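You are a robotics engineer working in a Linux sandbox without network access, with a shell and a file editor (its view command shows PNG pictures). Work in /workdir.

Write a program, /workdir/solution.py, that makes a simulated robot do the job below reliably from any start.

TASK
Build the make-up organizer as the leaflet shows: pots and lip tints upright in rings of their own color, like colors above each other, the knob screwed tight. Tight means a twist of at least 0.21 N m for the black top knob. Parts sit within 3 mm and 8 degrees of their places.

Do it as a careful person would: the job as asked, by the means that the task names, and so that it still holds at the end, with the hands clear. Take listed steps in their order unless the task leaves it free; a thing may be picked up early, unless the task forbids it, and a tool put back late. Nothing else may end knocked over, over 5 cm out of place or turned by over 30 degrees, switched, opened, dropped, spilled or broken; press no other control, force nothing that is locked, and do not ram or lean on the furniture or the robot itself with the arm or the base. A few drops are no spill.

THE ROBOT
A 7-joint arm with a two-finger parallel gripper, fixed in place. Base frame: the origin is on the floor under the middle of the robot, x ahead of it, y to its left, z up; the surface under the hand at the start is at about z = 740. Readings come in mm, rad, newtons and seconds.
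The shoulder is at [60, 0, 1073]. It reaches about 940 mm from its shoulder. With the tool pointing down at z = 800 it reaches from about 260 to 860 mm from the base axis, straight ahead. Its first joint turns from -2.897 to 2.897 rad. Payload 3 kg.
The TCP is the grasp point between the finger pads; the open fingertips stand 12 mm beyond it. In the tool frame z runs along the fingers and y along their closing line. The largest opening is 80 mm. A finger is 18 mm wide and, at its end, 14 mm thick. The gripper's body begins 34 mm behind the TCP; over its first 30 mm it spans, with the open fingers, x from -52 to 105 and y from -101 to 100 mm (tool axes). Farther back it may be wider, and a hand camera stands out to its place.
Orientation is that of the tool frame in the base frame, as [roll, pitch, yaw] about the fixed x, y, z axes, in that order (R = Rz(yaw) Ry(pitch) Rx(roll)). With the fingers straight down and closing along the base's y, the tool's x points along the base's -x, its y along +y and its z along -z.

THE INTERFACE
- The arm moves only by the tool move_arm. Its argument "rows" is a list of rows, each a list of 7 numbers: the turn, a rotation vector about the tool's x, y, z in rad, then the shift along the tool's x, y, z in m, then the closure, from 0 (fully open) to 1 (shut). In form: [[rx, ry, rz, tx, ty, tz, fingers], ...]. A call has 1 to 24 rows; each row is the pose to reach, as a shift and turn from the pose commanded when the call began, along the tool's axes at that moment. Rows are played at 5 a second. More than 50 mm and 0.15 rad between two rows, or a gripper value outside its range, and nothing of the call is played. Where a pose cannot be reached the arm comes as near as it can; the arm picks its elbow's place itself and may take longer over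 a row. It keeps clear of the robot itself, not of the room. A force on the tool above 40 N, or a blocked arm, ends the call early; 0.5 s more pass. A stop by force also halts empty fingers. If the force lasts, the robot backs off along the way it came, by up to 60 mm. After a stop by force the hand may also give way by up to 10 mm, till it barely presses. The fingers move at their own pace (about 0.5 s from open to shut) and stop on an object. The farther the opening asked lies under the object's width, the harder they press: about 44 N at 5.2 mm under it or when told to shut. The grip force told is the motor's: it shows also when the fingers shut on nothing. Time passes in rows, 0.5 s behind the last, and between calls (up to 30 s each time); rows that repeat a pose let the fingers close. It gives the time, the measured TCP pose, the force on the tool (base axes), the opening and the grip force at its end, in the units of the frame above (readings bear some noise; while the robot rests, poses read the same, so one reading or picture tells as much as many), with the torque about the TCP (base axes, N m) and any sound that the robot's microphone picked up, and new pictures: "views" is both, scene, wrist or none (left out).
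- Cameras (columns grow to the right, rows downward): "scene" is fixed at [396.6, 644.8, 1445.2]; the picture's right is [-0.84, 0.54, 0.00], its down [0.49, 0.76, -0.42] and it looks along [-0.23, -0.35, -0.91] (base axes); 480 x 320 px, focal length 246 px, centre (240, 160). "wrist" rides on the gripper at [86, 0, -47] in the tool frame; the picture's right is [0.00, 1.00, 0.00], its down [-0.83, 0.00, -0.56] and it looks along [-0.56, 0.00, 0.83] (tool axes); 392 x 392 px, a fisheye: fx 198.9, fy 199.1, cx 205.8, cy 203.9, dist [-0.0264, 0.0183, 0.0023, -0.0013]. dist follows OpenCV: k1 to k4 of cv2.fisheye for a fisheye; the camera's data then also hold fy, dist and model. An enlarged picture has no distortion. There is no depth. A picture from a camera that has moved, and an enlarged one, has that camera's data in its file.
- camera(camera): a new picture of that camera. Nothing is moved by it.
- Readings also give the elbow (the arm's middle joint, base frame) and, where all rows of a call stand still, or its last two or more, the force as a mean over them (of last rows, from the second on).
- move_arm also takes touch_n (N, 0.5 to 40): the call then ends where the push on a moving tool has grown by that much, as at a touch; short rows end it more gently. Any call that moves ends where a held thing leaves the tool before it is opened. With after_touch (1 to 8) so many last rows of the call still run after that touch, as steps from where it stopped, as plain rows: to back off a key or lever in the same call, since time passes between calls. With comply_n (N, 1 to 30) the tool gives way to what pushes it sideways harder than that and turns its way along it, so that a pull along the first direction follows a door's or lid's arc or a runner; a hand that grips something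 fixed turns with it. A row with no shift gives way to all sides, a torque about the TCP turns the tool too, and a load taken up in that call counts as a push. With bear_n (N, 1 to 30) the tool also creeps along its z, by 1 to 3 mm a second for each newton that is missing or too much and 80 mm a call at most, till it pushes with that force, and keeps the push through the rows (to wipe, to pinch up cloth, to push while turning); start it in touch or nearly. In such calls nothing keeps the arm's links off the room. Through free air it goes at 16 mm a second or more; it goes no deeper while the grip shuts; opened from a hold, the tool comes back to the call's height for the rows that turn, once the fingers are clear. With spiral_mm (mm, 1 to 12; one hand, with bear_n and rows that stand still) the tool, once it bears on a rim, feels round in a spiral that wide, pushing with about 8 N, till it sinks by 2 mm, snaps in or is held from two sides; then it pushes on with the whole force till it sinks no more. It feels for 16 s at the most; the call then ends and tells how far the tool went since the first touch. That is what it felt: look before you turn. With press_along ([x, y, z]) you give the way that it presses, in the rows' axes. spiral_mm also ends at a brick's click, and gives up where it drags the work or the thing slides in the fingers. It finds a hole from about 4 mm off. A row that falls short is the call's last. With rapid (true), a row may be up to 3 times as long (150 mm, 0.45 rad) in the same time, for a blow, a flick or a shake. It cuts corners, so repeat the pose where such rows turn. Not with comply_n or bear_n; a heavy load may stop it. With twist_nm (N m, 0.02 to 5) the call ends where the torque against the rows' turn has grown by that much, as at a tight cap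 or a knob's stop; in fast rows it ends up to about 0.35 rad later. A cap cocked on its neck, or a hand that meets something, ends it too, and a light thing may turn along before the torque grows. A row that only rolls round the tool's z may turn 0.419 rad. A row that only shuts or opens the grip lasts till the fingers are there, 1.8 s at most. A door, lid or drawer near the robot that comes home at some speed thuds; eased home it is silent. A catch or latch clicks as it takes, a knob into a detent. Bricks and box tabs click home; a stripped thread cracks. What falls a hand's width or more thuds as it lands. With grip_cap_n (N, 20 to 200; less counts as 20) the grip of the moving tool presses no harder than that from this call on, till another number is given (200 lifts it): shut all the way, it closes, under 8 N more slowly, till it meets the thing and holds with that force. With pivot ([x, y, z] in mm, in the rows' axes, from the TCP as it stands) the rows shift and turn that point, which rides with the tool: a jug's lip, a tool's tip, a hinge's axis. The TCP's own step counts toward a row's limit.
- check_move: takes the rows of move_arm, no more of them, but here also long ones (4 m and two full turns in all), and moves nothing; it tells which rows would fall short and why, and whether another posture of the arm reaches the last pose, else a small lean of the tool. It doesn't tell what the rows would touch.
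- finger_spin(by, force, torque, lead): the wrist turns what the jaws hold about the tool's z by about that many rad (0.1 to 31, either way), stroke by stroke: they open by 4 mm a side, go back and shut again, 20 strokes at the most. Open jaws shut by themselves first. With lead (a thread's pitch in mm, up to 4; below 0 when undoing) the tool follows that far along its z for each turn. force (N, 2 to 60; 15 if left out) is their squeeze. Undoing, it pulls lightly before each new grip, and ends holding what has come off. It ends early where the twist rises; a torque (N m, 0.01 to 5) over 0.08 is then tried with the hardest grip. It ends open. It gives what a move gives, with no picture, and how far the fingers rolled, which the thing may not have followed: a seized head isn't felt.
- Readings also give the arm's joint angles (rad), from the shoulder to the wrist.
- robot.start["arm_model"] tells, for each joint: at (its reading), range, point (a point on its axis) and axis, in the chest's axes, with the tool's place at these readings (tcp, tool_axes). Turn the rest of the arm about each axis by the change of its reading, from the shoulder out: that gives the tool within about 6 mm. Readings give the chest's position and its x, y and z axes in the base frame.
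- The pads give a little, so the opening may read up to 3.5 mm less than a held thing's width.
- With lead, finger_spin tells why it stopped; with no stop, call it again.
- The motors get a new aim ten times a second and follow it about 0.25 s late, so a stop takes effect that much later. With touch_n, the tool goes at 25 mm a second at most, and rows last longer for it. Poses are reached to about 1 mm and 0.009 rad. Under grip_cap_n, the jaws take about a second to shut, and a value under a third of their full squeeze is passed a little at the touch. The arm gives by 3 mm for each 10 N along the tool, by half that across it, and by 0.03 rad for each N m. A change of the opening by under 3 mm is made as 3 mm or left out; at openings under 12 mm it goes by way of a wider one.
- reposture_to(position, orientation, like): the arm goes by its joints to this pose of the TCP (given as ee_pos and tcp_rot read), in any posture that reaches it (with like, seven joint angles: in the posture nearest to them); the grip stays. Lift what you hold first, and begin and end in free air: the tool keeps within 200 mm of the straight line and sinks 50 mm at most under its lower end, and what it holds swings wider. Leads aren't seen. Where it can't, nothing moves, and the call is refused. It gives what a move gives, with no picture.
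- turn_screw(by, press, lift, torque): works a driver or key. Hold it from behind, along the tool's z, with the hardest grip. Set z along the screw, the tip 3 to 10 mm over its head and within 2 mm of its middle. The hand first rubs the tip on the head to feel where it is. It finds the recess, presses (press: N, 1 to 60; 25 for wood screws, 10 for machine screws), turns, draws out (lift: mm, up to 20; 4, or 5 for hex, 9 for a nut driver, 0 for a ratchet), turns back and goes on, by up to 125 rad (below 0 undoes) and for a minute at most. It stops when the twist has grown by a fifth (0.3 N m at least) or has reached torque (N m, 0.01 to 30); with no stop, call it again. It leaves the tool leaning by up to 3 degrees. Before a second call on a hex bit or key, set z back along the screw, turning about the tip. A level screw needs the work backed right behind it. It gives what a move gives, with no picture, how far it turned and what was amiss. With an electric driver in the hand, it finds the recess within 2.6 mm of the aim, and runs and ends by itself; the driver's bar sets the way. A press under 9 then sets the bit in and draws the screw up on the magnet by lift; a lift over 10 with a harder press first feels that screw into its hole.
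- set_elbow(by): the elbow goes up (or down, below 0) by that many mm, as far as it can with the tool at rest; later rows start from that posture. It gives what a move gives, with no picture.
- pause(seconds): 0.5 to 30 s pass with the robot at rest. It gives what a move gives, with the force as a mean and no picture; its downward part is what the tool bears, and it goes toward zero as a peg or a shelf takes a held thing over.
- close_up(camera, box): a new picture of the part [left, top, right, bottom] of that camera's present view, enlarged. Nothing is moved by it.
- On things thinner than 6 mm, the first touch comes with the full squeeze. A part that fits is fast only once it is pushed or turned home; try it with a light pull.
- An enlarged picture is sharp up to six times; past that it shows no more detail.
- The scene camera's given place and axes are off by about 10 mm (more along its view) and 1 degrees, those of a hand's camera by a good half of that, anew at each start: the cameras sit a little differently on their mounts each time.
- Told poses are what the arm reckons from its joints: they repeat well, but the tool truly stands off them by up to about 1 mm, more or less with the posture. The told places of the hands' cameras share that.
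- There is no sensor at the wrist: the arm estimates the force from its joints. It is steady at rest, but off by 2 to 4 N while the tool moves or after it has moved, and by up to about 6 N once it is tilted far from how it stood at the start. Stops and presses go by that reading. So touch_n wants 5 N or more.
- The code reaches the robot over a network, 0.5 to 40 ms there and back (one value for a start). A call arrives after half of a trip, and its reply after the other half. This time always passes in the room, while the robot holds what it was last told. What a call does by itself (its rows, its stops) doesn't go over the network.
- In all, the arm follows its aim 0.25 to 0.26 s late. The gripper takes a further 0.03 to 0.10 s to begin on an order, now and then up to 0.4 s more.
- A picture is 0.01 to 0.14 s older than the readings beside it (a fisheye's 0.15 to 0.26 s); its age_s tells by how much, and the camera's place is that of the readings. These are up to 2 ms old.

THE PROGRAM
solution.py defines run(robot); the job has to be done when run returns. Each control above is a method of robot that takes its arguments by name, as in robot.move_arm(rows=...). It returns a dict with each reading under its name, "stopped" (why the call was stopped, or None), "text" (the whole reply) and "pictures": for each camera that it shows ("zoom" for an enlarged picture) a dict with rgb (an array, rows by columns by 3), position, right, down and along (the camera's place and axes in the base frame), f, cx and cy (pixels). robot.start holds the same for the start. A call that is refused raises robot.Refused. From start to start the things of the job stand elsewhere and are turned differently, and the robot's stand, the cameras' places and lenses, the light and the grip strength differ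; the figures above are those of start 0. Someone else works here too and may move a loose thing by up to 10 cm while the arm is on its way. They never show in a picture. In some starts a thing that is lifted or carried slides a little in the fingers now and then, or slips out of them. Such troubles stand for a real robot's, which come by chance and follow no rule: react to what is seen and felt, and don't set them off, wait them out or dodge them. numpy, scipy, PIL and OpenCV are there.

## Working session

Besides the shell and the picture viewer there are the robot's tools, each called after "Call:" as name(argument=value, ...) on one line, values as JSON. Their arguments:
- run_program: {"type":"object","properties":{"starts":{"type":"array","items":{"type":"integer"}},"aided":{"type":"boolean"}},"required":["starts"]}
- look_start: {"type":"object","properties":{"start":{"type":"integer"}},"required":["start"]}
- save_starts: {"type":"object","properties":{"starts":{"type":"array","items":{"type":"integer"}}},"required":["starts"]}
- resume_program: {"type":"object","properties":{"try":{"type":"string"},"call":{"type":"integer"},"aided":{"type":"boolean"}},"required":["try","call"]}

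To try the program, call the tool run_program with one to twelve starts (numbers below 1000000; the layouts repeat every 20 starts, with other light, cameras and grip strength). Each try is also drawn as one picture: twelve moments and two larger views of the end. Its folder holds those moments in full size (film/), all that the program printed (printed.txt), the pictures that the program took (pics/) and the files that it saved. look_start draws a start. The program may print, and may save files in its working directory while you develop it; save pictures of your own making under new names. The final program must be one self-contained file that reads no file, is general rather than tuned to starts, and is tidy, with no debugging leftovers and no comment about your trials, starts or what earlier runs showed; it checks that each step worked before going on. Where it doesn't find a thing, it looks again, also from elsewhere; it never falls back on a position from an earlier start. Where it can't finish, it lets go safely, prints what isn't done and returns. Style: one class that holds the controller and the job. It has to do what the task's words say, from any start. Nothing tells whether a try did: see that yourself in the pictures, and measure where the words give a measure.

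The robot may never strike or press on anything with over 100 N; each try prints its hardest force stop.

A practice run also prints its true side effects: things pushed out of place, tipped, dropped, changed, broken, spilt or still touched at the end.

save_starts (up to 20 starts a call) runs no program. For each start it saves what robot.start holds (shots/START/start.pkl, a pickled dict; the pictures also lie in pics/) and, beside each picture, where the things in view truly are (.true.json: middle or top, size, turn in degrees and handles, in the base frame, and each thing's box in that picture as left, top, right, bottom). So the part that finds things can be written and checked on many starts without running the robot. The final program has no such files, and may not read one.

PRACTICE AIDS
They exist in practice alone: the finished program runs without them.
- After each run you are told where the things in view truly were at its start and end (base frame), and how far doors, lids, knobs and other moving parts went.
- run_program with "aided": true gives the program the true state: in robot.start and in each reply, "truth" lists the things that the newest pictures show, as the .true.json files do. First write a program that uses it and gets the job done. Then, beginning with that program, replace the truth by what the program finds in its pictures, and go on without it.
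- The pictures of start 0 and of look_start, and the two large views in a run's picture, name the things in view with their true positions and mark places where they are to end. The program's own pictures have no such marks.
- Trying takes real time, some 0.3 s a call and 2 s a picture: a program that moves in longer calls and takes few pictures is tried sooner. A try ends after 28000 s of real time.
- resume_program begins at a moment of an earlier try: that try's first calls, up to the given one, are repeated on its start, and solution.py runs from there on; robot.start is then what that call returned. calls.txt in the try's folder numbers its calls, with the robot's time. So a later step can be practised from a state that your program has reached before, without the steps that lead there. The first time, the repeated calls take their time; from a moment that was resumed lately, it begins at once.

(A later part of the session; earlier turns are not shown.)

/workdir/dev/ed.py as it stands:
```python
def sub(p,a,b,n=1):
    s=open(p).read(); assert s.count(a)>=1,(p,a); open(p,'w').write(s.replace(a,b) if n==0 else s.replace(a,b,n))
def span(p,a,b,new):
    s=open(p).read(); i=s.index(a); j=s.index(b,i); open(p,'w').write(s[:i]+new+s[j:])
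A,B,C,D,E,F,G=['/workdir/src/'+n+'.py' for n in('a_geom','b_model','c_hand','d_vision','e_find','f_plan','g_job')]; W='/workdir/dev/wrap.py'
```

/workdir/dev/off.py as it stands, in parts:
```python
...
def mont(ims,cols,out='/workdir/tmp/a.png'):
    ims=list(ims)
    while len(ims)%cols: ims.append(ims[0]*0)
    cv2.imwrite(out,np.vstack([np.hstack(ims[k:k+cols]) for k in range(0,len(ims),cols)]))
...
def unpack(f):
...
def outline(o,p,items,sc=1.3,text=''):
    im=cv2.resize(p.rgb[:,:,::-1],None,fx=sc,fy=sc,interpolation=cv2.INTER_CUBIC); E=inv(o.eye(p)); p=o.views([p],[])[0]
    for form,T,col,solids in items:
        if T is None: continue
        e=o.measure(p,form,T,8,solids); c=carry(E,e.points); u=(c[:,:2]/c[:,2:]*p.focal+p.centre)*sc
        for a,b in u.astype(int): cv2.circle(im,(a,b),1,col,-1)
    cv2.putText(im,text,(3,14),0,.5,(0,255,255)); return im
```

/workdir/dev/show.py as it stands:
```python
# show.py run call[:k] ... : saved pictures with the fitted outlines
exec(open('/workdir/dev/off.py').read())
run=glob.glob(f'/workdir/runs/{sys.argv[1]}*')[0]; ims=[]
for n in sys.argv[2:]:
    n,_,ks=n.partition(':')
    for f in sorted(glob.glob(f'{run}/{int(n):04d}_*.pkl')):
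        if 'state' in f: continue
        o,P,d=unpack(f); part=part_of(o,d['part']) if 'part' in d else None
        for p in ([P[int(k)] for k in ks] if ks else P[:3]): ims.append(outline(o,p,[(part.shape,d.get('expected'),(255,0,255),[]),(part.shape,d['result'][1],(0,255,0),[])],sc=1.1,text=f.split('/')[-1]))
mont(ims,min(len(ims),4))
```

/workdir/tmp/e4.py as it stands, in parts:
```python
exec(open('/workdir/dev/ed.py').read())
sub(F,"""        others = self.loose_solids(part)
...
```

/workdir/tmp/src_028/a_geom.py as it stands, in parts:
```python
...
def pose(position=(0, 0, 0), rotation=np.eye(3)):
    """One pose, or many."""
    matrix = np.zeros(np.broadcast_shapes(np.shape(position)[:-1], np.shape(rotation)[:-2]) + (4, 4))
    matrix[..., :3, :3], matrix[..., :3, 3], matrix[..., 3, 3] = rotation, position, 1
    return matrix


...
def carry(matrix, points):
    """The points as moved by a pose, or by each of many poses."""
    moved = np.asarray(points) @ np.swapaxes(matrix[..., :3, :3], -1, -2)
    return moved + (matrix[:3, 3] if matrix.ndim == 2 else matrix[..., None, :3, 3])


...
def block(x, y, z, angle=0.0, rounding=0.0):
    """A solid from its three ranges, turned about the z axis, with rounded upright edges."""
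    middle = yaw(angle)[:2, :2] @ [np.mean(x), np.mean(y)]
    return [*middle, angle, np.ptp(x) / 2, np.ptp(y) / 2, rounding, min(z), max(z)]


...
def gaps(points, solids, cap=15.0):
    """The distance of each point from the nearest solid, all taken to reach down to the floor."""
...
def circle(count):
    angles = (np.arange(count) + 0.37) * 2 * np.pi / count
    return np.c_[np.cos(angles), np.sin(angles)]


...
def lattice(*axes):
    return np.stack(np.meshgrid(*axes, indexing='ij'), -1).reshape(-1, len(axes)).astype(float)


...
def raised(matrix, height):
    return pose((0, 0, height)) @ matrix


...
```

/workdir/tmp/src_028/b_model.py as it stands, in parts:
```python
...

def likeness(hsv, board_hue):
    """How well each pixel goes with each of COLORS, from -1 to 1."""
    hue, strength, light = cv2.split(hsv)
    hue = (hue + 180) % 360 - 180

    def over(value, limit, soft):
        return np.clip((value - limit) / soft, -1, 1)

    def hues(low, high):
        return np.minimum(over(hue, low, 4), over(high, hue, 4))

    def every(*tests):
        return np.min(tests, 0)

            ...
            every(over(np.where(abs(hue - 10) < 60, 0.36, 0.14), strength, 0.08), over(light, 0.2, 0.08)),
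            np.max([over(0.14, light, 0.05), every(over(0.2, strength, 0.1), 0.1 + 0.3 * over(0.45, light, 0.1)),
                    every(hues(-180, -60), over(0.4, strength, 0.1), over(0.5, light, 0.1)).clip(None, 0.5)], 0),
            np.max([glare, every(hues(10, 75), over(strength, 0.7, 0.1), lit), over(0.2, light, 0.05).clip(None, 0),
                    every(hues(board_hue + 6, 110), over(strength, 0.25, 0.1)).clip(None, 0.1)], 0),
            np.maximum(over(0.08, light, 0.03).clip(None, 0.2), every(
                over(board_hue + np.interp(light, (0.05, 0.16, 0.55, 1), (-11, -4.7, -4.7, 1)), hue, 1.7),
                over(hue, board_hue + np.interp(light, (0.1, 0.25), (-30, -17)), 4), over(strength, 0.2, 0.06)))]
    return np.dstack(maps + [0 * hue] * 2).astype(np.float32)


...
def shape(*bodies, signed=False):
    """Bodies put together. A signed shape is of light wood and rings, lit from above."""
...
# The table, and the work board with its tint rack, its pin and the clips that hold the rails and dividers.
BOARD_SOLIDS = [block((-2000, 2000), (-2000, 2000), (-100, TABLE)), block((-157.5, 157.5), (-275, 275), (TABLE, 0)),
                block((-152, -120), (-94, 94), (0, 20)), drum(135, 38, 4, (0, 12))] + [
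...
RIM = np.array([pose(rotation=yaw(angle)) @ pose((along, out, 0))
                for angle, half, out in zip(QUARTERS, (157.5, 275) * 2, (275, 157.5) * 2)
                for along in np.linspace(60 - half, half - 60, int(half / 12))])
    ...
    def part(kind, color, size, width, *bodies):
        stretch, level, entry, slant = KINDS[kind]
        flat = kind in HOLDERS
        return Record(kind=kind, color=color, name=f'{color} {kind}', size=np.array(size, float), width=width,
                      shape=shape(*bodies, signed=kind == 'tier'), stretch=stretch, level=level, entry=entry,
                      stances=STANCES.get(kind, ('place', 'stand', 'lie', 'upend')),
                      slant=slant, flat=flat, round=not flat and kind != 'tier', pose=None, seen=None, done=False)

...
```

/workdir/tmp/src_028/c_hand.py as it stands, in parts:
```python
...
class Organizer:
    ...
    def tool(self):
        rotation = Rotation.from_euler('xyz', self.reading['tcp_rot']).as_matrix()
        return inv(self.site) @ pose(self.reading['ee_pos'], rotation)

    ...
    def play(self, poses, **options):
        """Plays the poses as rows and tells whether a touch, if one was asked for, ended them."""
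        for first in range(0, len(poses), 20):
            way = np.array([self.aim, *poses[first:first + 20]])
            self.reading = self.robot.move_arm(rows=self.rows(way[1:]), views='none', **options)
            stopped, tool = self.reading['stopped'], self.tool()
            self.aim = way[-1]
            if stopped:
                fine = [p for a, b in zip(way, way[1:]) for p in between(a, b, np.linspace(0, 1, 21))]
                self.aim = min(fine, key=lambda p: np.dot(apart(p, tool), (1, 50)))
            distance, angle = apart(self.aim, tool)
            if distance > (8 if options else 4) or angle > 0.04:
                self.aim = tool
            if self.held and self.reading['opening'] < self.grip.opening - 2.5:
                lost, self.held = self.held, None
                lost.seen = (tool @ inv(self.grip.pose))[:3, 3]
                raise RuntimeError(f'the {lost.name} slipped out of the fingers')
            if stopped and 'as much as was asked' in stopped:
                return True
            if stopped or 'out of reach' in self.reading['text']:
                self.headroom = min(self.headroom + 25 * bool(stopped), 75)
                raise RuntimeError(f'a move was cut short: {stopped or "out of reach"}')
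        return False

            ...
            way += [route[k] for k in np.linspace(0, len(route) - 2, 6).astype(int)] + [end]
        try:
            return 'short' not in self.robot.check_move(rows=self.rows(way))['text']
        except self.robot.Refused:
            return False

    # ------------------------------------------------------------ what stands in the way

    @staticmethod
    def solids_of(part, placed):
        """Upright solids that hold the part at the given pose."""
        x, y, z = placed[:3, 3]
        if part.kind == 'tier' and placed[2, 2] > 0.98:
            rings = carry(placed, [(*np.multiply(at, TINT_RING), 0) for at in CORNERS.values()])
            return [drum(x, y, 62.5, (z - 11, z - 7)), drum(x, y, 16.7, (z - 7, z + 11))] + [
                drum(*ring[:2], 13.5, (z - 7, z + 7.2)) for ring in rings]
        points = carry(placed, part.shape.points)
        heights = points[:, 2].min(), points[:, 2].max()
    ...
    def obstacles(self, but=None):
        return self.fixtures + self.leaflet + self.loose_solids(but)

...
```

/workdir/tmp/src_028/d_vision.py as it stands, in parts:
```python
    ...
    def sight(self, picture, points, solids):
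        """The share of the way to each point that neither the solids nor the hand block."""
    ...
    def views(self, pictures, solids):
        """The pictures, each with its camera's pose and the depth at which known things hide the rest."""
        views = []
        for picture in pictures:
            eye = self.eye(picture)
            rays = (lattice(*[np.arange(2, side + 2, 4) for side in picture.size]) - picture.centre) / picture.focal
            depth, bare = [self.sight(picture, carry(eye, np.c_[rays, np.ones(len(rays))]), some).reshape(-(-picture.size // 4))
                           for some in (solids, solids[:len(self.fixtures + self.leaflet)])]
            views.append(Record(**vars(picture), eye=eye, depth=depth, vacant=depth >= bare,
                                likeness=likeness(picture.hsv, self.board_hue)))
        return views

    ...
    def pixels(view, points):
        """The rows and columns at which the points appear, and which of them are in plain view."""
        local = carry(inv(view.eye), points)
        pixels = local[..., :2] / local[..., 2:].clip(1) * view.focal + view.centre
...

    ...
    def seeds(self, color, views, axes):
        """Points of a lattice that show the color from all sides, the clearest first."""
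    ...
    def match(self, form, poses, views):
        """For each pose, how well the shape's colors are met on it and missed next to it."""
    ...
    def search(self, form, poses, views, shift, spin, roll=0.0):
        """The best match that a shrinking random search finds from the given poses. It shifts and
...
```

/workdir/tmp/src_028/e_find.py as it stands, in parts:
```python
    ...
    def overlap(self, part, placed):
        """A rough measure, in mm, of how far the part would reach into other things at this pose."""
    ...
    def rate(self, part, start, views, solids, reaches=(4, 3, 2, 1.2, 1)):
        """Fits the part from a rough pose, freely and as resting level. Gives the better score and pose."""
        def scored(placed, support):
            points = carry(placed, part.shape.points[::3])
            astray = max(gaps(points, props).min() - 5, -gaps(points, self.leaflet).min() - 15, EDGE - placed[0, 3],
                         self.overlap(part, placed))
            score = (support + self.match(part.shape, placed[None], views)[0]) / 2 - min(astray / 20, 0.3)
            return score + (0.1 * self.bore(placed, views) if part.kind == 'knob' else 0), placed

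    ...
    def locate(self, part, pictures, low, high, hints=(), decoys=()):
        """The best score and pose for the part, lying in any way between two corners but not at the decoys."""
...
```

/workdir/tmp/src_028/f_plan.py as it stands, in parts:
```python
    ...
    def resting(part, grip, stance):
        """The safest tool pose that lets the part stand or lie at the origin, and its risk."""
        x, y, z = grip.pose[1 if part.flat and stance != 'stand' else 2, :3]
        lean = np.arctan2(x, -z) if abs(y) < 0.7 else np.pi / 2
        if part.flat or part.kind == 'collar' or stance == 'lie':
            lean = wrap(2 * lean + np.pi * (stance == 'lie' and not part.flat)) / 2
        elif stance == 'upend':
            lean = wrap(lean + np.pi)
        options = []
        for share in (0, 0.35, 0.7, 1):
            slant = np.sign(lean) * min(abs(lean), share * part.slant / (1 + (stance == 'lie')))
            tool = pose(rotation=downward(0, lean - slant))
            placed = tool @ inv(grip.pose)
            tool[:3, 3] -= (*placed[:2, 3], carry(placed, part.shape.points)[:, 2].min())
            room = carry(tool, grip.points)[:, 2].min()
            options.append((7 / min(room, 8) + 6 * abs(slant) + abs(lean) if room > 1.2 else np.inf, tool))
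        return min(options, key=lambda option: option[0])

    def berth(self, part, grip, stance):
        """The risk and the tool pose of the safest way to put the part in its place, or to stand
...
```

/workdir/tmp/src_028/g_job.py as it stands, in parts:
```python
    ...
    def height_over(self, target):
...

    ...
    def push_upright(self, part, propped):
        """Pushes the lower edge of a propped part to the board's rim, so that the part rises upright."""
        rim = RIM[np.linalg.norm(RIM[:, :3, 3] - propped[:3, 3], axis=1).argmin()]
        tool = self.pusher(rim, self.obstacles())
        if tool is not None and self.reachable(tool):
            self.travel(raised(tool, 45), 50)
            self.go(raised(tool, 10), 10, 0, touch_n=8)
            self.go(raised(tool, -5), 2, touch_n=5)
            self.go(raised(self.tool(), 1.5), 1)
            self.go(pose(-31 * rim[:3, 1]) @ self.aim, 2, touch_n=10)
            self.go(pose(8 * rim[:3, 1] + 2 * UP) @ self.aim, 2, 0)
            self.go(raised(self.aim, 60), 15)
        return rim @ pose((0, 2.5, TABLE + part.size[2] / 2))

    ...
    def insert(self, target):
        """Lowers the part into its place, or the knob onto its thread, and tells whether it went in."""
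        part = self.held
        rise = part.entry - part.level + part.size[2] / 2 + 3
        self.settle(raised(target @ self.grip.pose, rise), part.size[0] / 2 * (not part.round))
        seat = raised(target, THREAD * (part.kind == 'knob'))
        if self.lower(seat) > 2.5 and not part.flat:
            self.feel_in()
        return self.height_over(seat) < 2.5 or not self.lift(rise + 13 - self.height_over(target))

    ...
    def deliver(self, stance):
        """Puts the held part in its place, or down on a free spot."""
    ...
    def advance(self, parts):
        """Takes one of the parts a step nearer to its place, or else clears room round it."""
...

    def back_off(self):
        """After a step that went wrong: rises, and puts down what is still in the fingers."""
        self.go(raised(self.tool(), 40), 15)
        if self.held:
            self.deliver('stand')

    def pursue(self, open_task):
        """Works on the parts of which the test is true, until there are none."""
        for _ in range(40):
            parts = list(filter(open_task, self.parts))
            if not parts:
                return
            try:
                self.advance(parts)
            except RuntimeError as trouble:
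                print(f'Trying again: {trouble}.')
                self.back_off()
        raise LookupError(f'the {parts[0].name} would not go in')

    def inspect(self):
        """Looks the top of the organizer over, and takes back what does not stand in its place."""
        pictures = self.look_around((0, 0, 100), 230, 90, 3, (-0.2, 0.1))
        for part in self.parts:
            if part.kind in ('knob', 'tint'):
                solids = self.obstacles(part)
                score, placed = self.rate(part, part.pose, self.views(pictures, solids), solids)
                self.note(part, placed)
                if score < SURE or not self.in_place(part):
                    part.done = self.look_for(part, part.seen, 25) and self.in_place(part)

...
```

View /workdir/tmp/a.png

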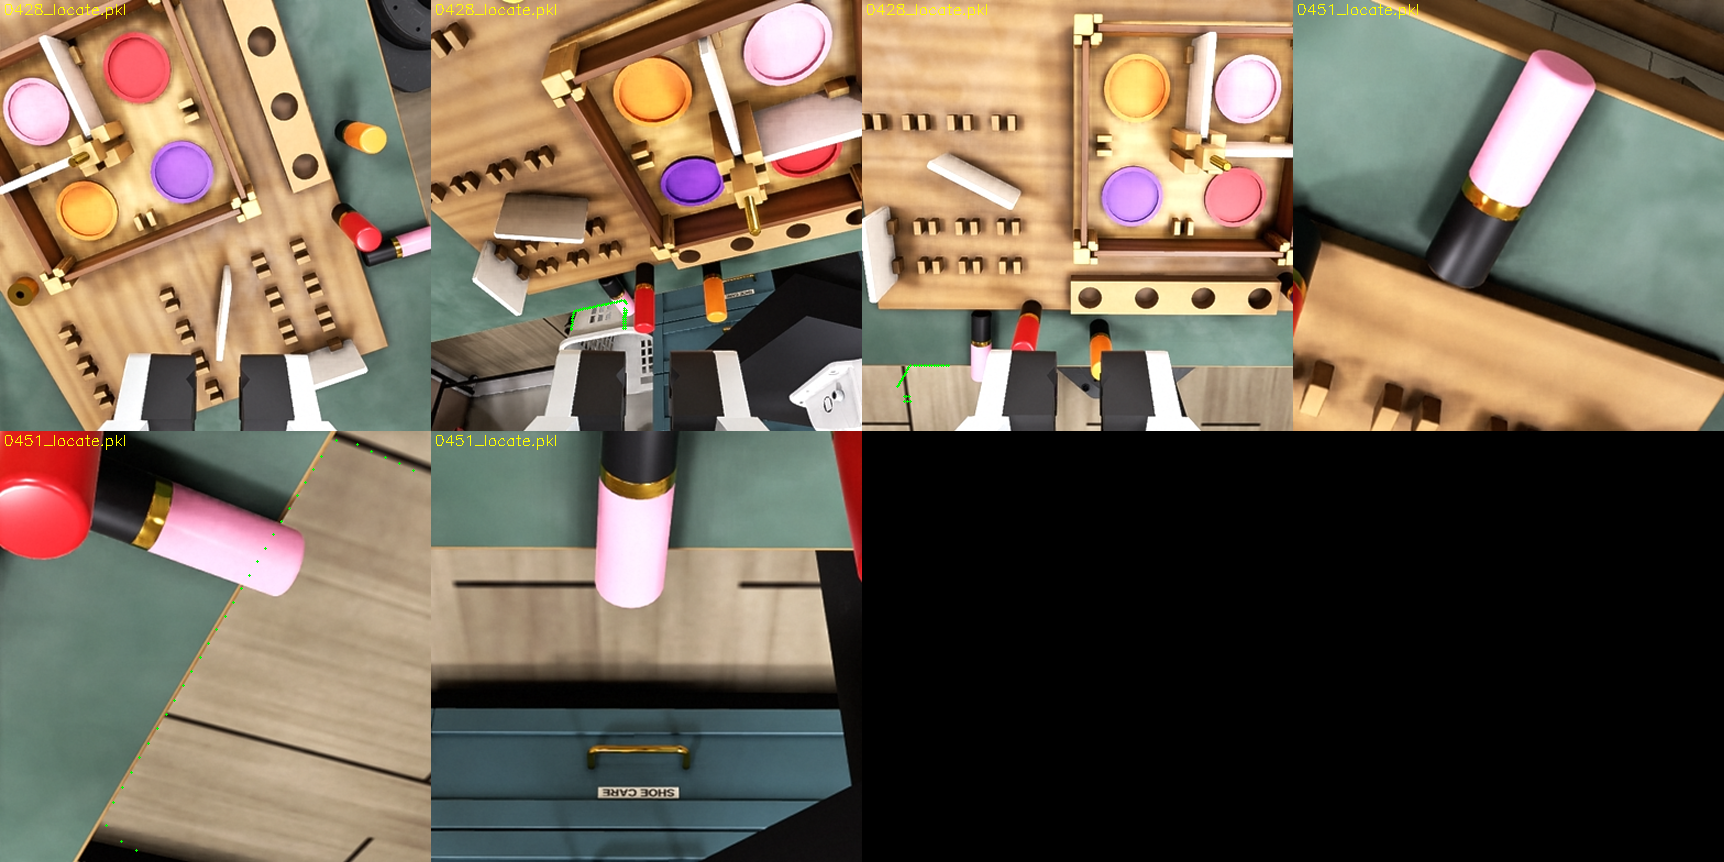

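```bash
cd /workdir && cat > tmp/u2.py <<'E'
exec(open('/workdir/dev/off.py').read())
for f in sorted(glob.glob('runs/02[568]*/*_survey.pkl'))[::2]:
    o,P,d=unpack(f); V=o.views(P,o.fixtures); out=[]
    for ax,sg,half,other in((0,1,157.5,250),(0,-1,157.5,250),(1,1,275,140),(1,-1,275,140)):
        vals=[]
        for v in V:
            if (v.eye[ax,3]*sg-half)>-10: continue
            ts=np.arange(half-20,half+20,.5)
            for w in np.arange(-other,other,10):
                p=np.zeros((len(ts),3)); p[:,ax]=ts*sg; p[:,1-ax]=w
                vv,uu,seen=o.pixels(v,p)
                if not seen.all(): continue
                a=v.lab[vv,uu,1]; 
                if a[:6].mean()>3 and a[-6:].mean()<-2:
                    b=v.lab[vv,uu,0]; g=b[:-2]-b[2:]; out_=ts[1:-1][np.argmax(g)]; vals.append(out_)
        out.append((round(float(np.median(vals)),1),len(vals)) if vals else None)
    t=lattice(np.arange(-200,-170,5),np.arange(-300,300,20),[TABLE]); h=np.vstack([v.hsv[a,b][s] for v in V for a,b,s in [o.pixels(v,t)]])
    print(f.split('/')[1],out,np.median(h,0),round(o.board_hue))
E
python tmp/u2.py
```

```text
025_start100 [(154.5, 199), (154.8, 58), (268.5, 47), (269.5, 53)] [172.14   0.19   0.52] 28
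025_start111 [(154.5, 208), (155.0, 91), (271.0, 47), (270.5, 52)] [159.45   0.19   0.43] 28
025_start115 [(155.0, 234), (154.5, 81), (269.0, 36), (269.5, 75)] [100.12   0.17   0.48] 29
025_start119 [(154.5, 213), (155.0, 59), (270.0, 60), (269.0, 55)] [158.46   0.18   0.46] 28
026_start10 [(154.5, 216), (155.0, 68), (269.5, 62), (269.5, 81)] [159.53   0.18   0.32] 26
026_start28 [(154.5, 241), (154.5, 78), (269.5, 58), (269.5, 72)] [142.08   0.19   0.43] 31
026_start6 [(154.5, 209), (155.0, 83), (269.0, 50), (270.0, 58)] [158.55   0.2    0.43] 29
028_start12 [(155.0, 180), (154.5, 65), (270.5, 42), (270.0, 71)] [158.     0.19   0.5 ] 30
028_start19 [(155.0, 217), (154.5, 59), (270.5, 40), (269.5, 61)] [161.07   0.22   0.43] 30
028_start3 [(155.0, 185), (155.0, 100), (271.0, 23), (270.0, 47)] [165.41   0.23   0.37] 29
```

```bash
cd /workdir && awk '{k=$1; gsub(/\[/,"",k); if (k+0>=165 && k+0<=300) print}' runs/028_start18/log.txt | cut -c1-180 | grep -v "PLAN.*none"; ls runs/028_start18 | grep locate | head -20 | tr '\n' ' '; python dev/show.py 028_start18 195:0 213:0 229:0 247:0 267:0 285:0
```

```text
 166 t329 took 4.5 
 170 t338 gauge  sup 0.83 d [0.2 0.  0.2] [ 0. -2. -1.] wide 0.84 [ 0.4 -0.  -0.6] [  0. -10.  -1.]  TRUE[ 0.1 -0.5 -2.4] tilt 0/0
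 170 t338 hover place [81. -0. 29.] lean 0.01 head 90
 170 t338 align sup 0.83 [-0.1 -0.  -0.5] [ 0. -0. -0.]
 173 t343 settle 3 [0.4 0.  0.4] [-2.  0.  2.]
 174 t345 height [-0.1  0.6 -0.3] F [0.9 3.5 1.1] M [-0.3   0.2   0.15]
 177 t349 confirm walnut rail ok sup 0.77 match 0.14 d [-0.3  1.5 -0. ] -4
 177 t349 == delivered walnut rail place True 
 178 t349 plan_drag [ 11.3 118.8  17.4] ax[ 0.  0. -1.] yaw-120.0 [17.69 -9.33  0.  ] 0.8s
 195 t398 locate walnut rail 0.78 [ 19.5 114.8   2.8] ax[-0.04  1.    0.  ] yaw2.5  TRUE[ 1.1 -0.1 -0.8] tilt 90/90 2.1s
 195 t398 DRAG walnut rail True [ 19.5 114.8   2.8] ax[-0.04  1.    0.  ] yaw2.5
 196 t398 plan_drag [ 19.5 114.8  17.3] ax[ 0.  0. -1.] yaw-150.0 [16.86 10.75  0.  ] 0.7s
 213 t452 locate walnut rail 0.78 [ 27.7 119.5   3. ] ax[-0.03  1.    0.  ] yaw1.8  TRUE[ 0.4 -0.2 -0.9] tilt 90/90 1.9s
 213 t452 DRAG walnut rail True [ 27.7 119.5   3. ] ax[-0.03  1.    0.  ] yaw1.8
 214 t452 plan_drag [ 27.7 119.5  17.5] ax[ 0.  0. -1.] yaw-30.0 [59.97  1.89  0.  ] 1.7s
   [217 move_arm] stopped in row 5: the force on the tool passed its limit at 40 N (the readings are from after the stop); the commanded pose is now the measured one | None | 
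 229 t498 locate walnut rail 0.75 [ 33.6 119.9   3. ] ax[ 0.04 -1.   -0.  ] yaw2.3  TRUE[-0.2  0.9 -0.9] tilt 90/90 2.0s
 229 t498 DRAG walnut rail True [ 33.6 119.9   3. ] ax[-0.04  1.    0.  ] yaw2.3
 230 t498 plan_drag [ 33.6 119.9  17.5] ax[ 0.  0. -1.] yaw-60.0 [17.7  -9.31  0.  ] 1.3s
   [235 move_arm] stopped in row 3: the force on the tool passed its limit at 40 N (the readings are from after the stop); the commanded pose is now the measured one | None | 
 247 t547 locate walnut rail 0.76 [ 33.7 120.1   3.6] ax[ 0.04 -1.   -0.01] yaw-177.5  TRUE[-0.2  0.7 -0.3] tilt 90/90 2.1s
 247 t547 DRAG walnut rail True [ 33.7 120.1   3.6] ax[-0.04  1.    0.01] yaw-177.5
 248 t547 plan_drag [ 33.7 120.1  18.2] ax[ 0.  0. -1.] yaw-60.0 [17.74 -9.24  0.  ] 1.3s
   [256 reposture] [1.068, 0.349, 0.045, 1.756, -0.017, 1.037, -1.759]
 267 t601 locate walnut rail 0.76 [ 34.  119.    3.7] ax[ 0.05 -1.   -0.01] yaw3.0  TRUE[-0.2  0.3 -0.2] tilt 90/90 2.3s
 267 t601 DRAG walnut rail True [ 34.  119.    3.7] ax[-0.05  1.    0.01] yaw3.0
 268 t601 plan_drag [ 34.  119.   18.3] ax[ 0.  0. -1.] yaw-60.0 [17.82 -9.08  0.  ] 1.5s
 285 t652 locate walnut rail 0.77 [ 36.7 116.    2.9] ax[ 0.06 -1.   -0.  ] yaw-176.7  TRUE[ 0.6  0.5 -1.2] tilt 90/90 2.4s
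 285 t652 DRAG walnut rail True [ 36.7 116.    2.9] ax[-0.06  1.    0.  ] yaw-176.7
 286 t652 PLAN walnut rail prop risk 22.6 w29.999999999999986 at [-63.8   0.   12.5] lean 0.00 head -177 7.9s
 290 t676 confirm walnut rail ok sup 0.73 match 0.83 d [-1.1  0.4  0. ] 2
 293 t681 took 29.0 
   [296 reposture] [1.049, 0.51, 0.058, 1.51, -0.033, 1.126, -2.875]
 300 t698 gauge  sup 0.76 d [-0.1 -0.4  0.1] [ 0. -0.  3.] wide 0.77 [-0.6 -0.5  0.3] [ 0. -3.  3.]  TRUE[ 0.4  0.6 -1.2] tilt 90/90
 300 t698 hover prop [  49. -280.    3.] lean 0.00 head -0
 300 t698 height [ 0.  -0.  19.8] F [-0.1  2.7  0. ] M [-0.41  0.18  0.04]
0089_locate.pkl 0111_locate.pkl 0121_locate.pkl 0195_locate.pkl 0213_locate.pkl 0229_locate.pkl 0247_locate.pkl 0267_locate.pkl 0285_locate.pkl 0324_locate.pkl 0428_locate.pkl 0439_locate.pkl 0451_locate.pkl 0489_locate.pkl 0505_locate.pkl 0519_locate.pkl 0539_locate.pkl 0550_locate.pkl 0649_locate.pkl 0659_locate.pkl 
```

View /workdir/tmp/a.png

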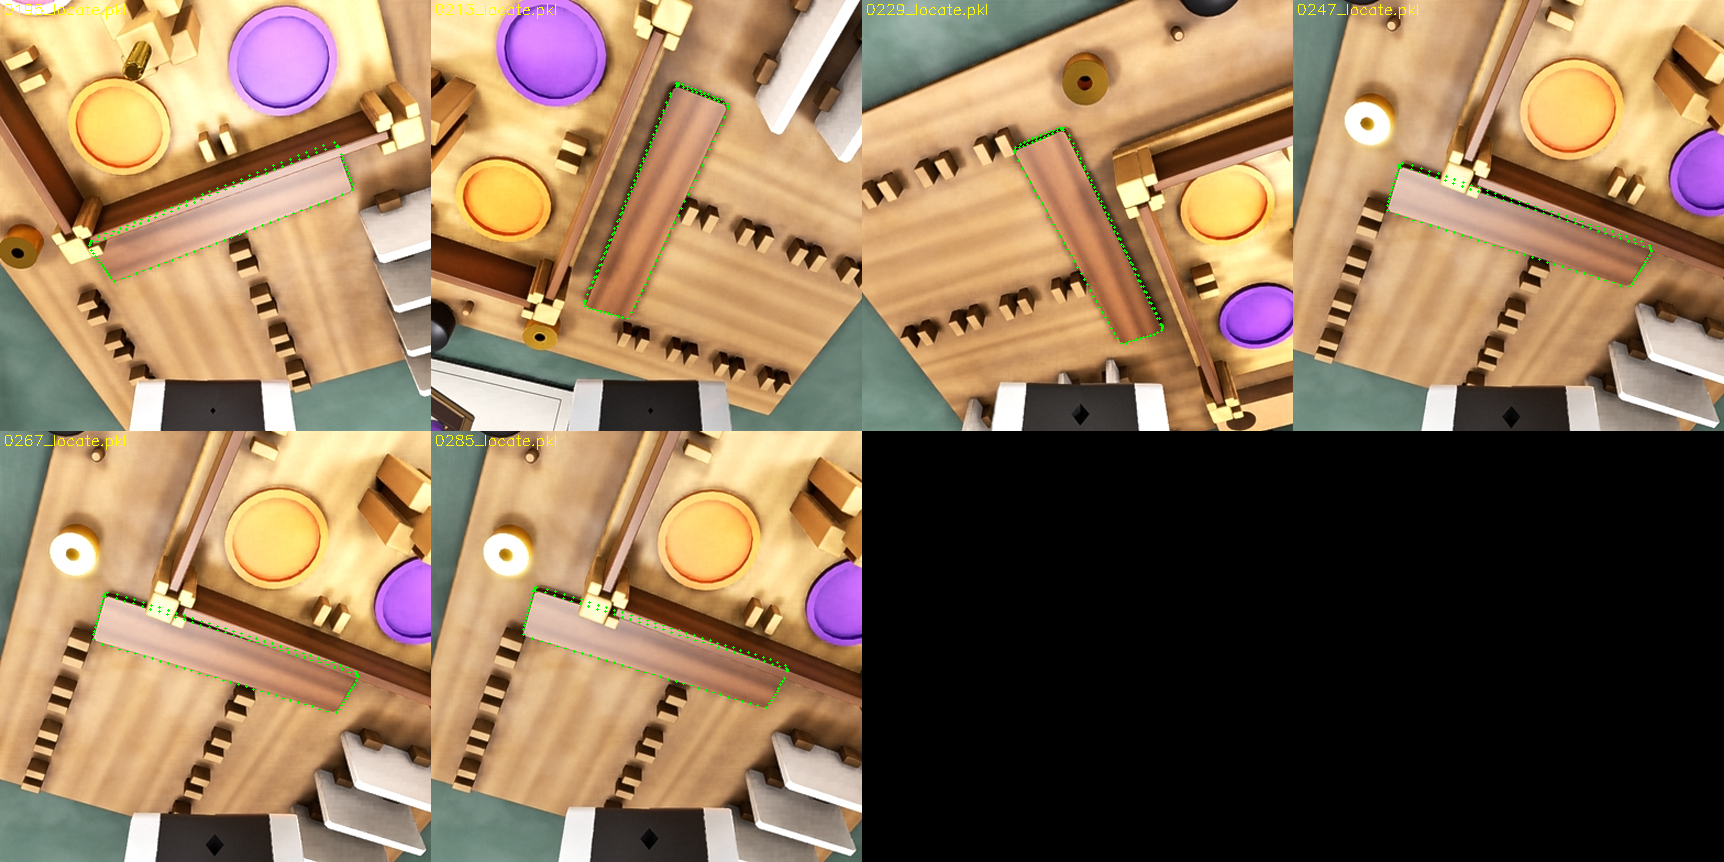

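```bash
cd /workdir && cat > tmp/e29.py <<'E'
exec(open('/workdir/dev/ed.py').read())
# board size
sub(B,"block((-157.5, 157.5), (-275, 275), (TABLE, 0))","block((-155, 155), (-270, 270), (TABLE, 0))")
sub(B,"zip(QUARTERS, (157.5, 275) * 2, (275, 157.5) * 2)","zip(QUARTERS, (155, 270) * 2, (270, 155) * 2)")
sub(G,"pose(-31 * rim[:3, 1])","pose(-33 * rim[:3, 1])")
# a guarded move ends at any touch
sub(C,"if stopped and 'as much as was asked' in stopped:","if stopped and 'touch_n' in options and ('as much as was asked' in stopped or 'force' in stopped):")
sub(G,"return self.height_over(seat) < 2.5 or not","return self.height_over(seat) < (8 if part.flat else 2.5) or not")
# backgrounds
sub(B,'''def likeness(hsv, board_hue):
    """How well each pixel goes with each of COLORS, from -1 to 1."""''','''def likeness(hsv, board_hue, on_table, beyond):
    """How well each pixel goes with each of COLORS, from -1 to 1. Before the table any brown is walnut;
    before the leaflet and the floor, white and brown tell nothing."""''')
sub(B,'''    return np.dstack(maps + [0 * hue] * 2).astype(np.float32)''','''    white, walnut = maps[COLORS.index('white')], maps[COLORS.index('walnut')]
    walnut[on_table] = np.maximum(walnut, every(hues(-20, 50), over(strength, 0.25, 0.08), over(0.4, light, 0.1)))[on_table]
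    white[beyond], walnut[beyond] = white[beyond].clip(None, 0), walnut[beyond].clip(None, 0)
    return np.dstack(maps + [0 * hue] * 2).astype(np.float32)''')
span(D,"            depth, bare = [self.sight(picture, carry(eye, np.c_[rays","        return views",'''            points, grid = carry(eye, np.c_[rays, np.ones(len(rays))]), -(-picture.size // 4)
            depth, bare = [self.sight(picture, points, some).reshape(grid)
                           for some in (solids, solids[:len(self.fixtures + self.leaflet)])]
            ground = eye[:3, 3] + bare.clip(0, 3000)[..., None] * (points - eye[:3, 3]).reshape(*grid, 3)
            x, _, z = ground.repeat(4, 0).repeat(4, 1)[:picture.size[0], :picture.size[1]].T
            beyond = (x < EDGE + 5) | (x > 165) & (z > TABLE + 1)
            views.append(Record(**vars(picture), eye=eye, depth=depth, vacant=depth >= bare,
                                likeness=likeness(picture.hsv, self.board_hue, abs(z - TABLE) < 1, beyond & (len(solids) > 0))))
''')
# resting with a small fall
span(F,"    @staticmethod\n    def resting(","        x, y, z = grip.pose[1 if",'''    def resting(self, part, grip, stance):
        """The risk and the tool pose of the safest way to let the part stand or lie at the origin.
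        Where the fingers would meet the floor first, it may be let go from a little higher."""
        allowed = ((0, 2), (3, 25))[stance == 'lie'][self.held is not None]
''')
span(F,"            room = carry(tool, grip.points)[:, 2].min()","        return min(options",'''            room = carry(tool, grip.points)[:, 2].min()
            fall = max(1.3 - room, 0)
            risk = 7 / min(room + fall, 8) + 6 * abs(slant) + abs(lean) + 4 * fall
            options.append((risk if fall <= allowed else np.inf, raised(tool, fall)))
''')
# troubles while backing off
span(G,"    def back_off(self):","    def inspect(self):",'''    def back_off(self):
        """After a step that went wrong: rises, and puts down what is still in the fingers."""
        if self.tool()[2, 3] < 200:
            self.go(raised(self.tool(), 40), 15)
        if self.held:
            self.deliver('stand')

    def pursue(self, open_task):
        """Works on the parts of which the test is true, until there are none."""
        troubled = False
        for _ in range(45):
            try:
                if troubled:
                    self.back_off()
                troubled, parts = False, list(filter(open_task, self.parts))
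                if not parts:
                    return
                self.advance(parts)
            except RuntimeError as trouble:
                print(f'Trying again: {trouble}.')
                troubled = True
        raise LookupError(f'the {parts[0].name} would not go in')

''')
E
python tmp/e29.py; ls runs/028_start18/*state* | head -12 | tr '\n' ' '
cat > tmp/u3.py <<'E'
exec(open('/workdir/dev/off.py').read())
# redo all saved close locates of flats, compare with the truth
import re
for f in sorted(glob.glob(sys.argv[1])):
    o,P,d=unpack(f)
    if not re.search(sys.argv[2],d['part']) or not P: continue
    k=[p for p in o.parts if p.name==d['part'] and p.pose is None][0]
    t=time.time(); s,T=o.locate(k,P,*d['box'],d.get('hints',()))
    tr=[carry(inv(o.site),x['centre']) for x in d.get('truth',[]) if k.kind in x['name']]
    tr=[x for x in tr if all(np.linalg.norm(x-p.pose[:3,3])>6 for p in o.parts if p.pose is not None)]
    err=lambda T: -1 if T is None or not tr else min(np.linalg.norm(x-T[:3,3]) for x in tr)
    print(f[5:-11],k.kind,f'old {d["result"][0]:.2f} e{err(d["result"][1]):.0f} new {s:.2f} e{err(T):.0f}',None if T is None else T[:3,3].round(),f'{time.time()-t:.0f}s',flush=True)
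E
```

```text
runs/028_start18/0089_state.pkl runs/028_start18/0101_state.pkl runs/028_start18/0138_state.pkl runs/028_start18/0157_state.pkl runs/028_start18/0177_state.pkl runs/028_start18/0195_state.pkl runs/028_start18/0213_state.pkl runs/028_start18/0229_state.pkl runs/028_start18/0247_state.pkl runs/028_start18/0267_state.pkl runs/028_start18/0285_state.pkl runs/028_start18/0324_state.pkl 
```

```bash
cd /workdir && cat > tmp/e30.py <<'E'
exec(open('/workdir/dev/ed.py').read())
sub(E,'''            points = carry(placed, part.shape.points[::3])
            astray = max(gaps(points, props).min() - 5, -gaps(points, self.leaflet).min() - 15, EDGE - placed[0, 3],
                         self.overlap(part, placed))
''','''            points = carry(placed, np.vstack([part.shape.points[::3], part.shape.skin]))
            air = gaps(points, props, 25)
            feet = points[air < max(air.min(), 0) + 7, :2] - placed[:2, 3]
            overhang = -(feet @ circle(12).T).max(0).min()
            astray = max(air.min() - 5, overhang / 3 - 2, -gaps(points, self.leaflet).min() - 15, EDGE - placed[0, 3],
                         self.overlap(part, placed))
''')
E
python tmp/e30.py; (python tmp/u3.py 'runs/028_start1[28]/*locate.pkl' 'rail|divider' > tmp/o1.txt &  python tmp/u3.py 'runs/028_start[35]/*locate.pkl' 'rail|divider' > tmp/o2.txt; wait); cat tmp/o1.txt tmp/o2.txt | cut -c5-
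```

```text
start12/0194 rail old 0.64 e2 new 0.66 e2 [ 65. 145.  15.] 5s
start12/0205 rail old 0.66 e2 new 0.67 e2 [ 64. 144.  17.] 6s
start12/0231 rail old 0.67 e2 new 0.67 e2 [61. 55. 23.] 5s
start12/0242 rail old 0.72 e3 new 0.72 e3 [60. 56. 22.] 5s
start12/0282 rail old 0.64 e2 new 0.66 e3 [  63. -272.    3.] 5s
start12/0365 rail old 0.69 e1 new 0.67 e1 [  64. -279.   -1.] 5s
start12/0388 rail old 0.66 e1 new 0.60 e1 [  64. -279.   -1.] 13s
start12/0402 rail old 0.60 e2 new 0.56 e2 [  64. -280.   -1.] 10s
start12/0427 rail old 0.79 e2 new 0.78 e2 [  66. -295.   -9.] 2s
start12/0443 rail old 0.75 e3 new 0.73 e3 [  66. -297.   -9.] 5s
start12/0461 rail old 0.75 e2 new 0.76 e2 [  60. -308.   -9.] 3s
start12/0495 rail old 0.41 e2 new 0.50 e2 [  65. -272.    4.] 8s
start12/0542 divider old 0.78 e2 new 0.78 e2 [ -2. 100.  23.] 2s
start12/0555 divider old 0.66 e1 new 0.68 e1 [ -2. 100.  24.] 5s
start12/0582 divider old 0.69 e3 new 0.69 e3 [ 42. 406.  12.] 5s
start12/0657 divider old 0.55 e304 new 0.23 e177 [57. 49. 40.] 12s
start12/0667 divider old 0.58 e304 new 0.20 e301 [207. 191.  12.] 2s
start12/0678 divider old 0.73 e307 new 0.22 e259 [134.  16.  33.] 10s
start12/0689 divider old 0.55 e307 new 0.25 e307 [206.  64.  13.] 2s
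start12/0729 divider old 0.55 e262 new 0.44 e270 [ 60. -74.  71.] 12s
start12/0740 divider old 0.46 e203 new 0.41 e225 [ 39. -38.  16.] 12s
start12/0758 divider old 0.70 e3 new 0.68 e3 [-88. 145.  23.] 14s
start12/0771 divider old 0.51 e2 new 0.51 e2 [-92. 144.  25.] 8s
start18/0111 rail old 0.77 e2 new 0.76 e2 [ 11. 119.   3.] 3s
start18/0121 rail old 0.84 e1 new 0.84 e1 [ 11. 119.   3.] 1s
start18/0195 rail old 0.78 e1 new 0.79 e1 [ 19. 115.   3.] 2s
start18/0213 rail old 0.78 e1 new 0.78 e1 [ 28. 120.   3.] 2s
start18/0229 rail old 0.75 e1 new 0.79 e1 [ 34. 120.   3.] 2s
start18/0247 rail old 0.76 e1 new 0.76 e1 [ 34. 120.   4.] 2s
start18/0267 rail old 0.76 e0 new 0.75 e0 [ 34. 119.   4.] 2s
start18/0285 rail old 0.77 e1 new 0.77 e1 [ 37. 116.   3.] 2s
start18/0324 rail old 0.39 e2 new 0.73 e2 [  48. -273.    3.] 5s
start18/0428 divider old 0.65 e205 new 0.48 e246 [ 81. -46.  85.] 15s
start18/0439 divider old 0.47 e180 new 0.48 e246 [ 81. -46.  85.] 15s
start18/0451 divider old 0.40 e201 new 0.00 e-1 None 1s
start18/0489 divider old 0.41 e217 new 0.32 e92 [-74. 152. 103.] 11s
start18/0505 divider old 0.42 e200 new 0.32 e228 [ 24. -54.  59.] 15s
start18/0519 divider old 0.46 e189 new 0.38 e193 [-148.   15.   23.] 9s
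start18/0539 divider old 0.75 e2 new 0.75 e2 [-28. 165.  23.] 5s
start18/0550 divider old 0.69 e2 new 0.67 e2 [-28. 166.  23.] 6s
start3/0193 rail old 0.54 e10 new 0.54 e1 [ 71. 120.  16.] 14s
start3/0204 rail old 0.45 e3 new 0.49 e4 [ 70. 117.  14.] 12s
start3/0220 rail old 0.47 e3 new 0.47 e3 [ 69. 121.  14.] 14s
start3/0233 rail old 0.50 e2 new 0.50 e3 [ 70. 118.  15.] 15s
start3/0333 divider old 0.81 e2 new 0.81 e2 [21. 48. 25.] 2s
start3/0343 divider old 0.87 e2 new 0.87 e2 [21. 49. 26.] 0s
start3/0359 divider old 0.89 e1 new 0.87 e1 [25. 49. 25.] 2s
start3/0375 divider old 0.86 e1 new 0.86 e1 [25. 49. 25.] 2s
start3/0391 divider old 0.85 e1 new 0.85 e1 [26. 49. 25.] 2s
start3/0409 divider old 0.86 e1 new 0.87 e1 [25. 49. 26.] 1s
start3/0427 divider old 0.88 e2 new 0.87 e2 [18. 41. 26.] 2s
start3/0453 divider old 0.82 e0 new 0.82 e0 [ -7. 415.  -7.] 2s
start3/0516 divider old 0.61 e3 new 0.61 e3 [ -2. 406.  12.] 3s
start5/0164 rail old 0.59 e1 new 0.59 e1 [13. 94. 15.] 15s
start5/0173 rail old 0.81 e1 new 0.81 e1 [13. 94. 15.] 1s
start5/0283 rail old 0.22 e0 new 0.63 e0 [ 44. 449.   4.] 9s
start5/0294 rail old 0.32 e1 new 0.50 e1 [ 44. 449.   3.] 12s
start5/0305 rail old 0.25 e284 new 0.50 e1 [ 44. 449.   3.] 12s
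start5/0316 rail old 0.15 e304 new 0.50 e1 [ 44. 449.   3.] 12s
start5/0326 rail old 0.18 e378 new 0.09 e423 [-79.  46.  25.] 5s
```

```bash
cd /workdir && cat > tmp/u4.py <<'E'
exec(open('/workdir/dev/off.py').read())
o,P,d=unpack('runs/028_start18/0428_locate.pkl'); k=[p for p in o.parts if p.name==d['part'] and p.pose is None][0]
print([ (p.pose[:3,3].round() if p.pose is not None else None) for p in o.parts[4:8]],d['box'])
solids=o.obstacles(k); V=o.views(P,solids); lo,hi=d['box']
print(o.seeds('white',V,[np.arange(a,b,6) for a,b in zip(lo,hi)])[:16].tolist())
T=pose((-28,165,23),yaw(np.radians(-118.3))); print(o.rate(k,T,V,solids)[0],o.match(k.shape,T[None],V))
s,G=o.locate(k,P,lo,hi); print(s,G,o.match(k.shape,G[None],V))
ims=[outline(o,p,[(k.shape,G,(0,255,0),[])],sc=1.1) for p in P]
ims+=[cv2.resize(np.dstack([(v.likeness[...,4]*127+128).clip(0,255).astype(np.uint8)]*3),ims[0].shape[1::-1]) for v in V]
mont(ims,3)
E
python tmp/u4.py; awk '{k=$1; gsub(/\[/,"",k); if (k+0>=590 && k+0<=780) print}' runs/028_start12/log.txt | cut -c1-160 | grep -E "TROUBLE|FORCED|locate|deliv"
```

```text
[array([42.,  0., 37.]), array([ -0., -43.,  37.]), None, array([-90., 250.,  23.])] ((np.float64(-215.6871739820656), np.float64(-74.50524306644756), -6), (np.float64(103.3128260179344), np.float64(244.49475693355242), 150))
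[[48.31282601793441, -32.50524306644756, 30.0], [-35.68717398206559, 147.49475693355242, 42.0], [30.312826017934412, -26.505243066447562, 72.0], [-35.68717398206559, -2.5052430664475622, 24.0], [102.31282601793441, -38.50524306644756, 108.0], [-5.6871739820655876, 159.49475693355242, 102.0], [-83.68717398206559, 57.49475693355244, 126.0], [48.31282601793441, -20.505243066447562, 96.0], [78.31282601793441, -50.50524306644756, 72.0], [48.31282601793441, 9.494756933552438, 144.0], [-5.6871739820655876, 129.49475693355242, 144.0], [6.3128260179344124, -44.50524306644756, 108.0], [78.31282601793441, 81.49475693355244, 48.0], [6.3128260179344124, -26.505243066447562, 108.0], [78.31282601793441, -26.505243066447562, 72.0], [-119.68717398206559, 243.49475693355242, 30.0]]
0.4486189765447679 [0.02]
0.48461425528452556 [[  0.15  -0.99   0.09  80.51]
 [ -0.83  -0.17  -0.53 -46.47]
 [  0.54   0.    -0.84  85.08]
 [  0.     0.     0.     1.  ]] [0.59]
 601 t1350 == delivered white divider place True 
 623 t1386 == delivered white divider place True 
 646 t1439 == delivered white divider place True 
 646 t1439 !! TROUBLE RuntimeError('the white divider cannot be gripped')
 657 t1479 locate white divider 0.55 [207.4 205.7  12.6] ax[0.73 0.   0.69] yaw84.5  15.5s
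 667 t1509 locate white divider 0.58 [206.3 208.2  12.6] ax[ 0.68 -0.02  0.74] yaw-85.5  6.6s
 667 t1509 !! TROUBLE RuntimeError('the white divider cannot be gripped')
 678 t1550 locate white divider 0.73 [205.2  64.3  13.3] ax[ 0.51 -0.    0.86] yaw-94.1  5.3s
 689 t1573 locate white divider 0.55 [205.6  64.1  13. ] ax[0.52 0.02 0.86] yaw-91.9  5.2s
 715 t1646 locate black knob 0.53 [ -44.4 -451.2   -0.8] ax[-0.  0.  1.] yaw130.5  3.5s
 715 t1646 == delivered black knob stand False [ -44.4 -451.2   -0.8] ax[-0.  0.  1.] yaw130.5
 715 t1646 !! TROUBLE RuntimeError('the white divider cannot be gripped')
 729 t1692 locate white divider 0.55 [ 52.8 -69.3  74.3] ax[-0.27 -0.83 -0.5 ] yaw177.5  15.2s
 740 t1722 locate white divider 0.46 [-27.5 -41.3  74.2] ax[-0.58 -0.65 -0.49] yaw119.2  TRUE[-2.1 25.1 36.8] tilt 180/120 13.8s
 746 t1755 !! TROUBLE RuntimeError('the white divider is not where it was')
 758 t1773 locate white divider 0.7 [-88.5 145.3  23.1] ax[-0.  0. -1.] yaw0.3  TRUE[ 1.1 -1.2 -2.7] tilt 0/180 5.1s
 771 t1800 locate white divider 0.51 [-91.9 144.2  24.6] ax[-0.    0.01 -1.  ] yaw-179.9  TRUE[ 0.7 -1.2 -1. ] tilt 0/180 8.4s
```

View /workdir/tmp/a.png

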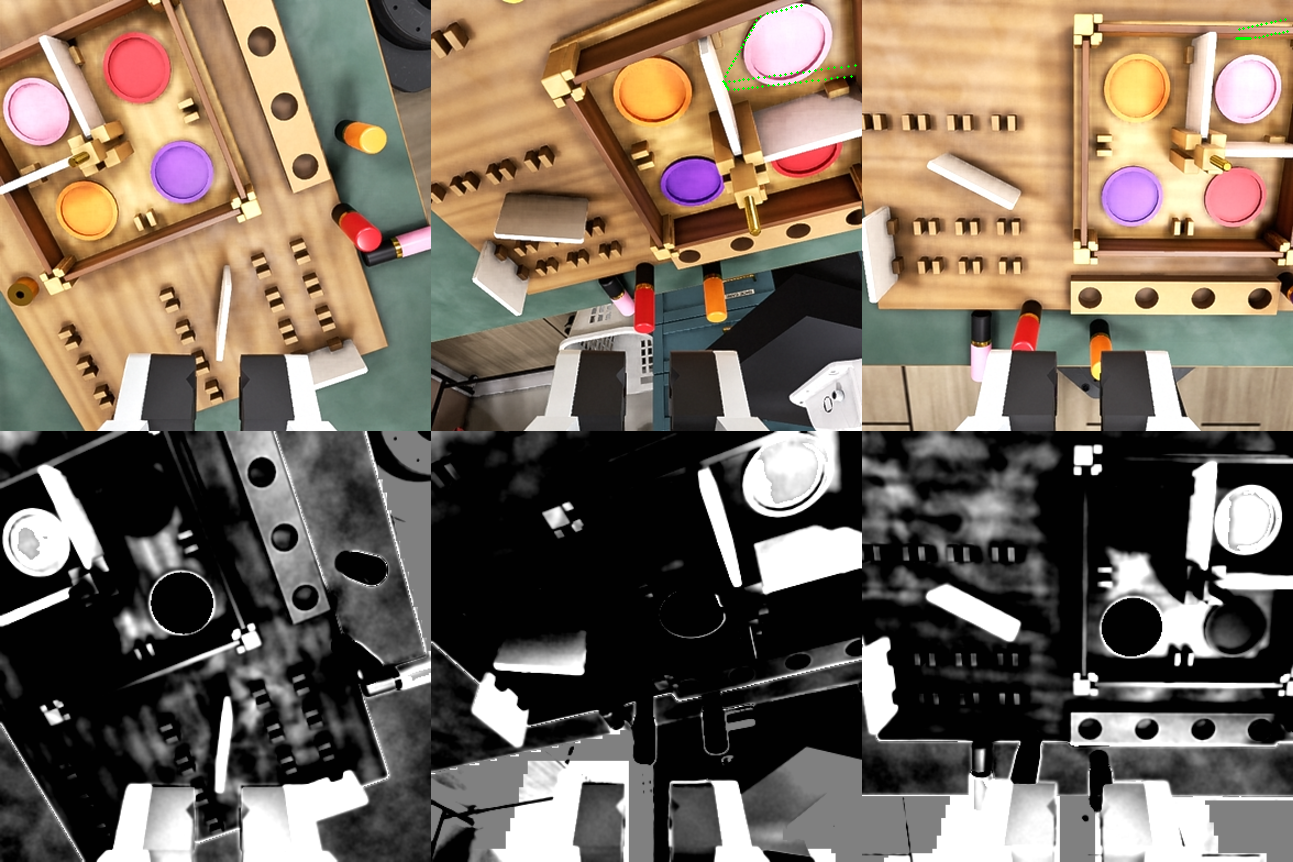

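```bash
cd /workdir && awk '{k=$1; gsub(/\[/,"",k); if (k+0<=210) print}' runs/028_start12/log.txt | cut -c1-190 | grep -E "TROUBLE|FORCED|locate.*(divider|rail)|holders|calib|confirm|PLAN"; cat tmp/t8.py; python dev/show.py 028_start12 758 771 194
```

```text
  14 t21 calibrate 0.73 [534.05 392.02 748.46] [ 0.69  2.29 -9.84]
  24 t36 calibrate 0.77 [534.38 391.93 749.82] [ -0.44   3.18 -10.99]
  80 t130 holders [(0.54, 65.6), (0.5, 65.6), (0.46, 65.4), (0.47, 65.5), (0.45, False), (0.47, -89.9), (0.49, -89.8), (0.51, -89.8)]
 123 t308 locate white divider 0.72 [207.1 184.4  10.5] ax[ 0.67 -0.01  0.74] yaw91.5  17.7s
 123 t308 PLAN brass collar stand none 0.2s
 124 t308 PLAN brass collar lie risk 8.3 w22 at [ 4.  -0.   7.5] lean -0.13 head 2 1.0s
 127 t339 confirm brass collar ok sup 0.75 match 0.56 d [ 0.2  0.6 -0. ] 18
 150 t382 PLAN brass collar stand risk 7.7 w22 at [-3.9 -0.   9. ] lean -0.25 head 31 1.5s
 152 t391 confirm brass collar ok sup 0.82 match 0.66 d [1.4 0.3 0. ] -24
 176 t429 PLAN walnut rail place risk 6.6 w5.00000000000001 at [-29.7   0.   18.9] lean -0.28 head 0 6.4s
 179 t446 confirm walnut rail ok sup 0.74 match 0.24 d [ 0.8 -1.1  0. ] -3
 182 t451 !! TROUBLE RuntimeError('the fingers missed the walnut rail')
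 194 t469 locate walnut rail 0.64 [ 65.4 145.5  15.2] ax[ 0.  0. -1.] yaw-180.0  TRUE[-0.8 -0.3 -2.1] tilt 0/180 4.6s
 205 t489 locate walnut rail 0.66 [ 64.5 144.3  17. ] ax[-0.   -0.02  1.  ] yaw179.9  TRUE[ 0.2  2.  -0. ] tilt 0/1 6.7s
exec(open('/workdir/dev/off.py').read())
for f in sorted(glob.glob('/workdir/runs/02[235]*/*_survey.pkl')):
    o,P,d=unpack(f); o.find_leaflet(P); M=[]; m=o.match; o.match=lambda *a:(M.append(round(float(m(*a)[0]),2)),m(*a))[1]; F=[]; ff=o.fit; o.fit=lambda *a:(lambda r:(F.append(round(float(r[1]),2)),r)[1])(ff(*a)); o.find_in_holders(P); print(f.split('/')[-2],F,M)
```

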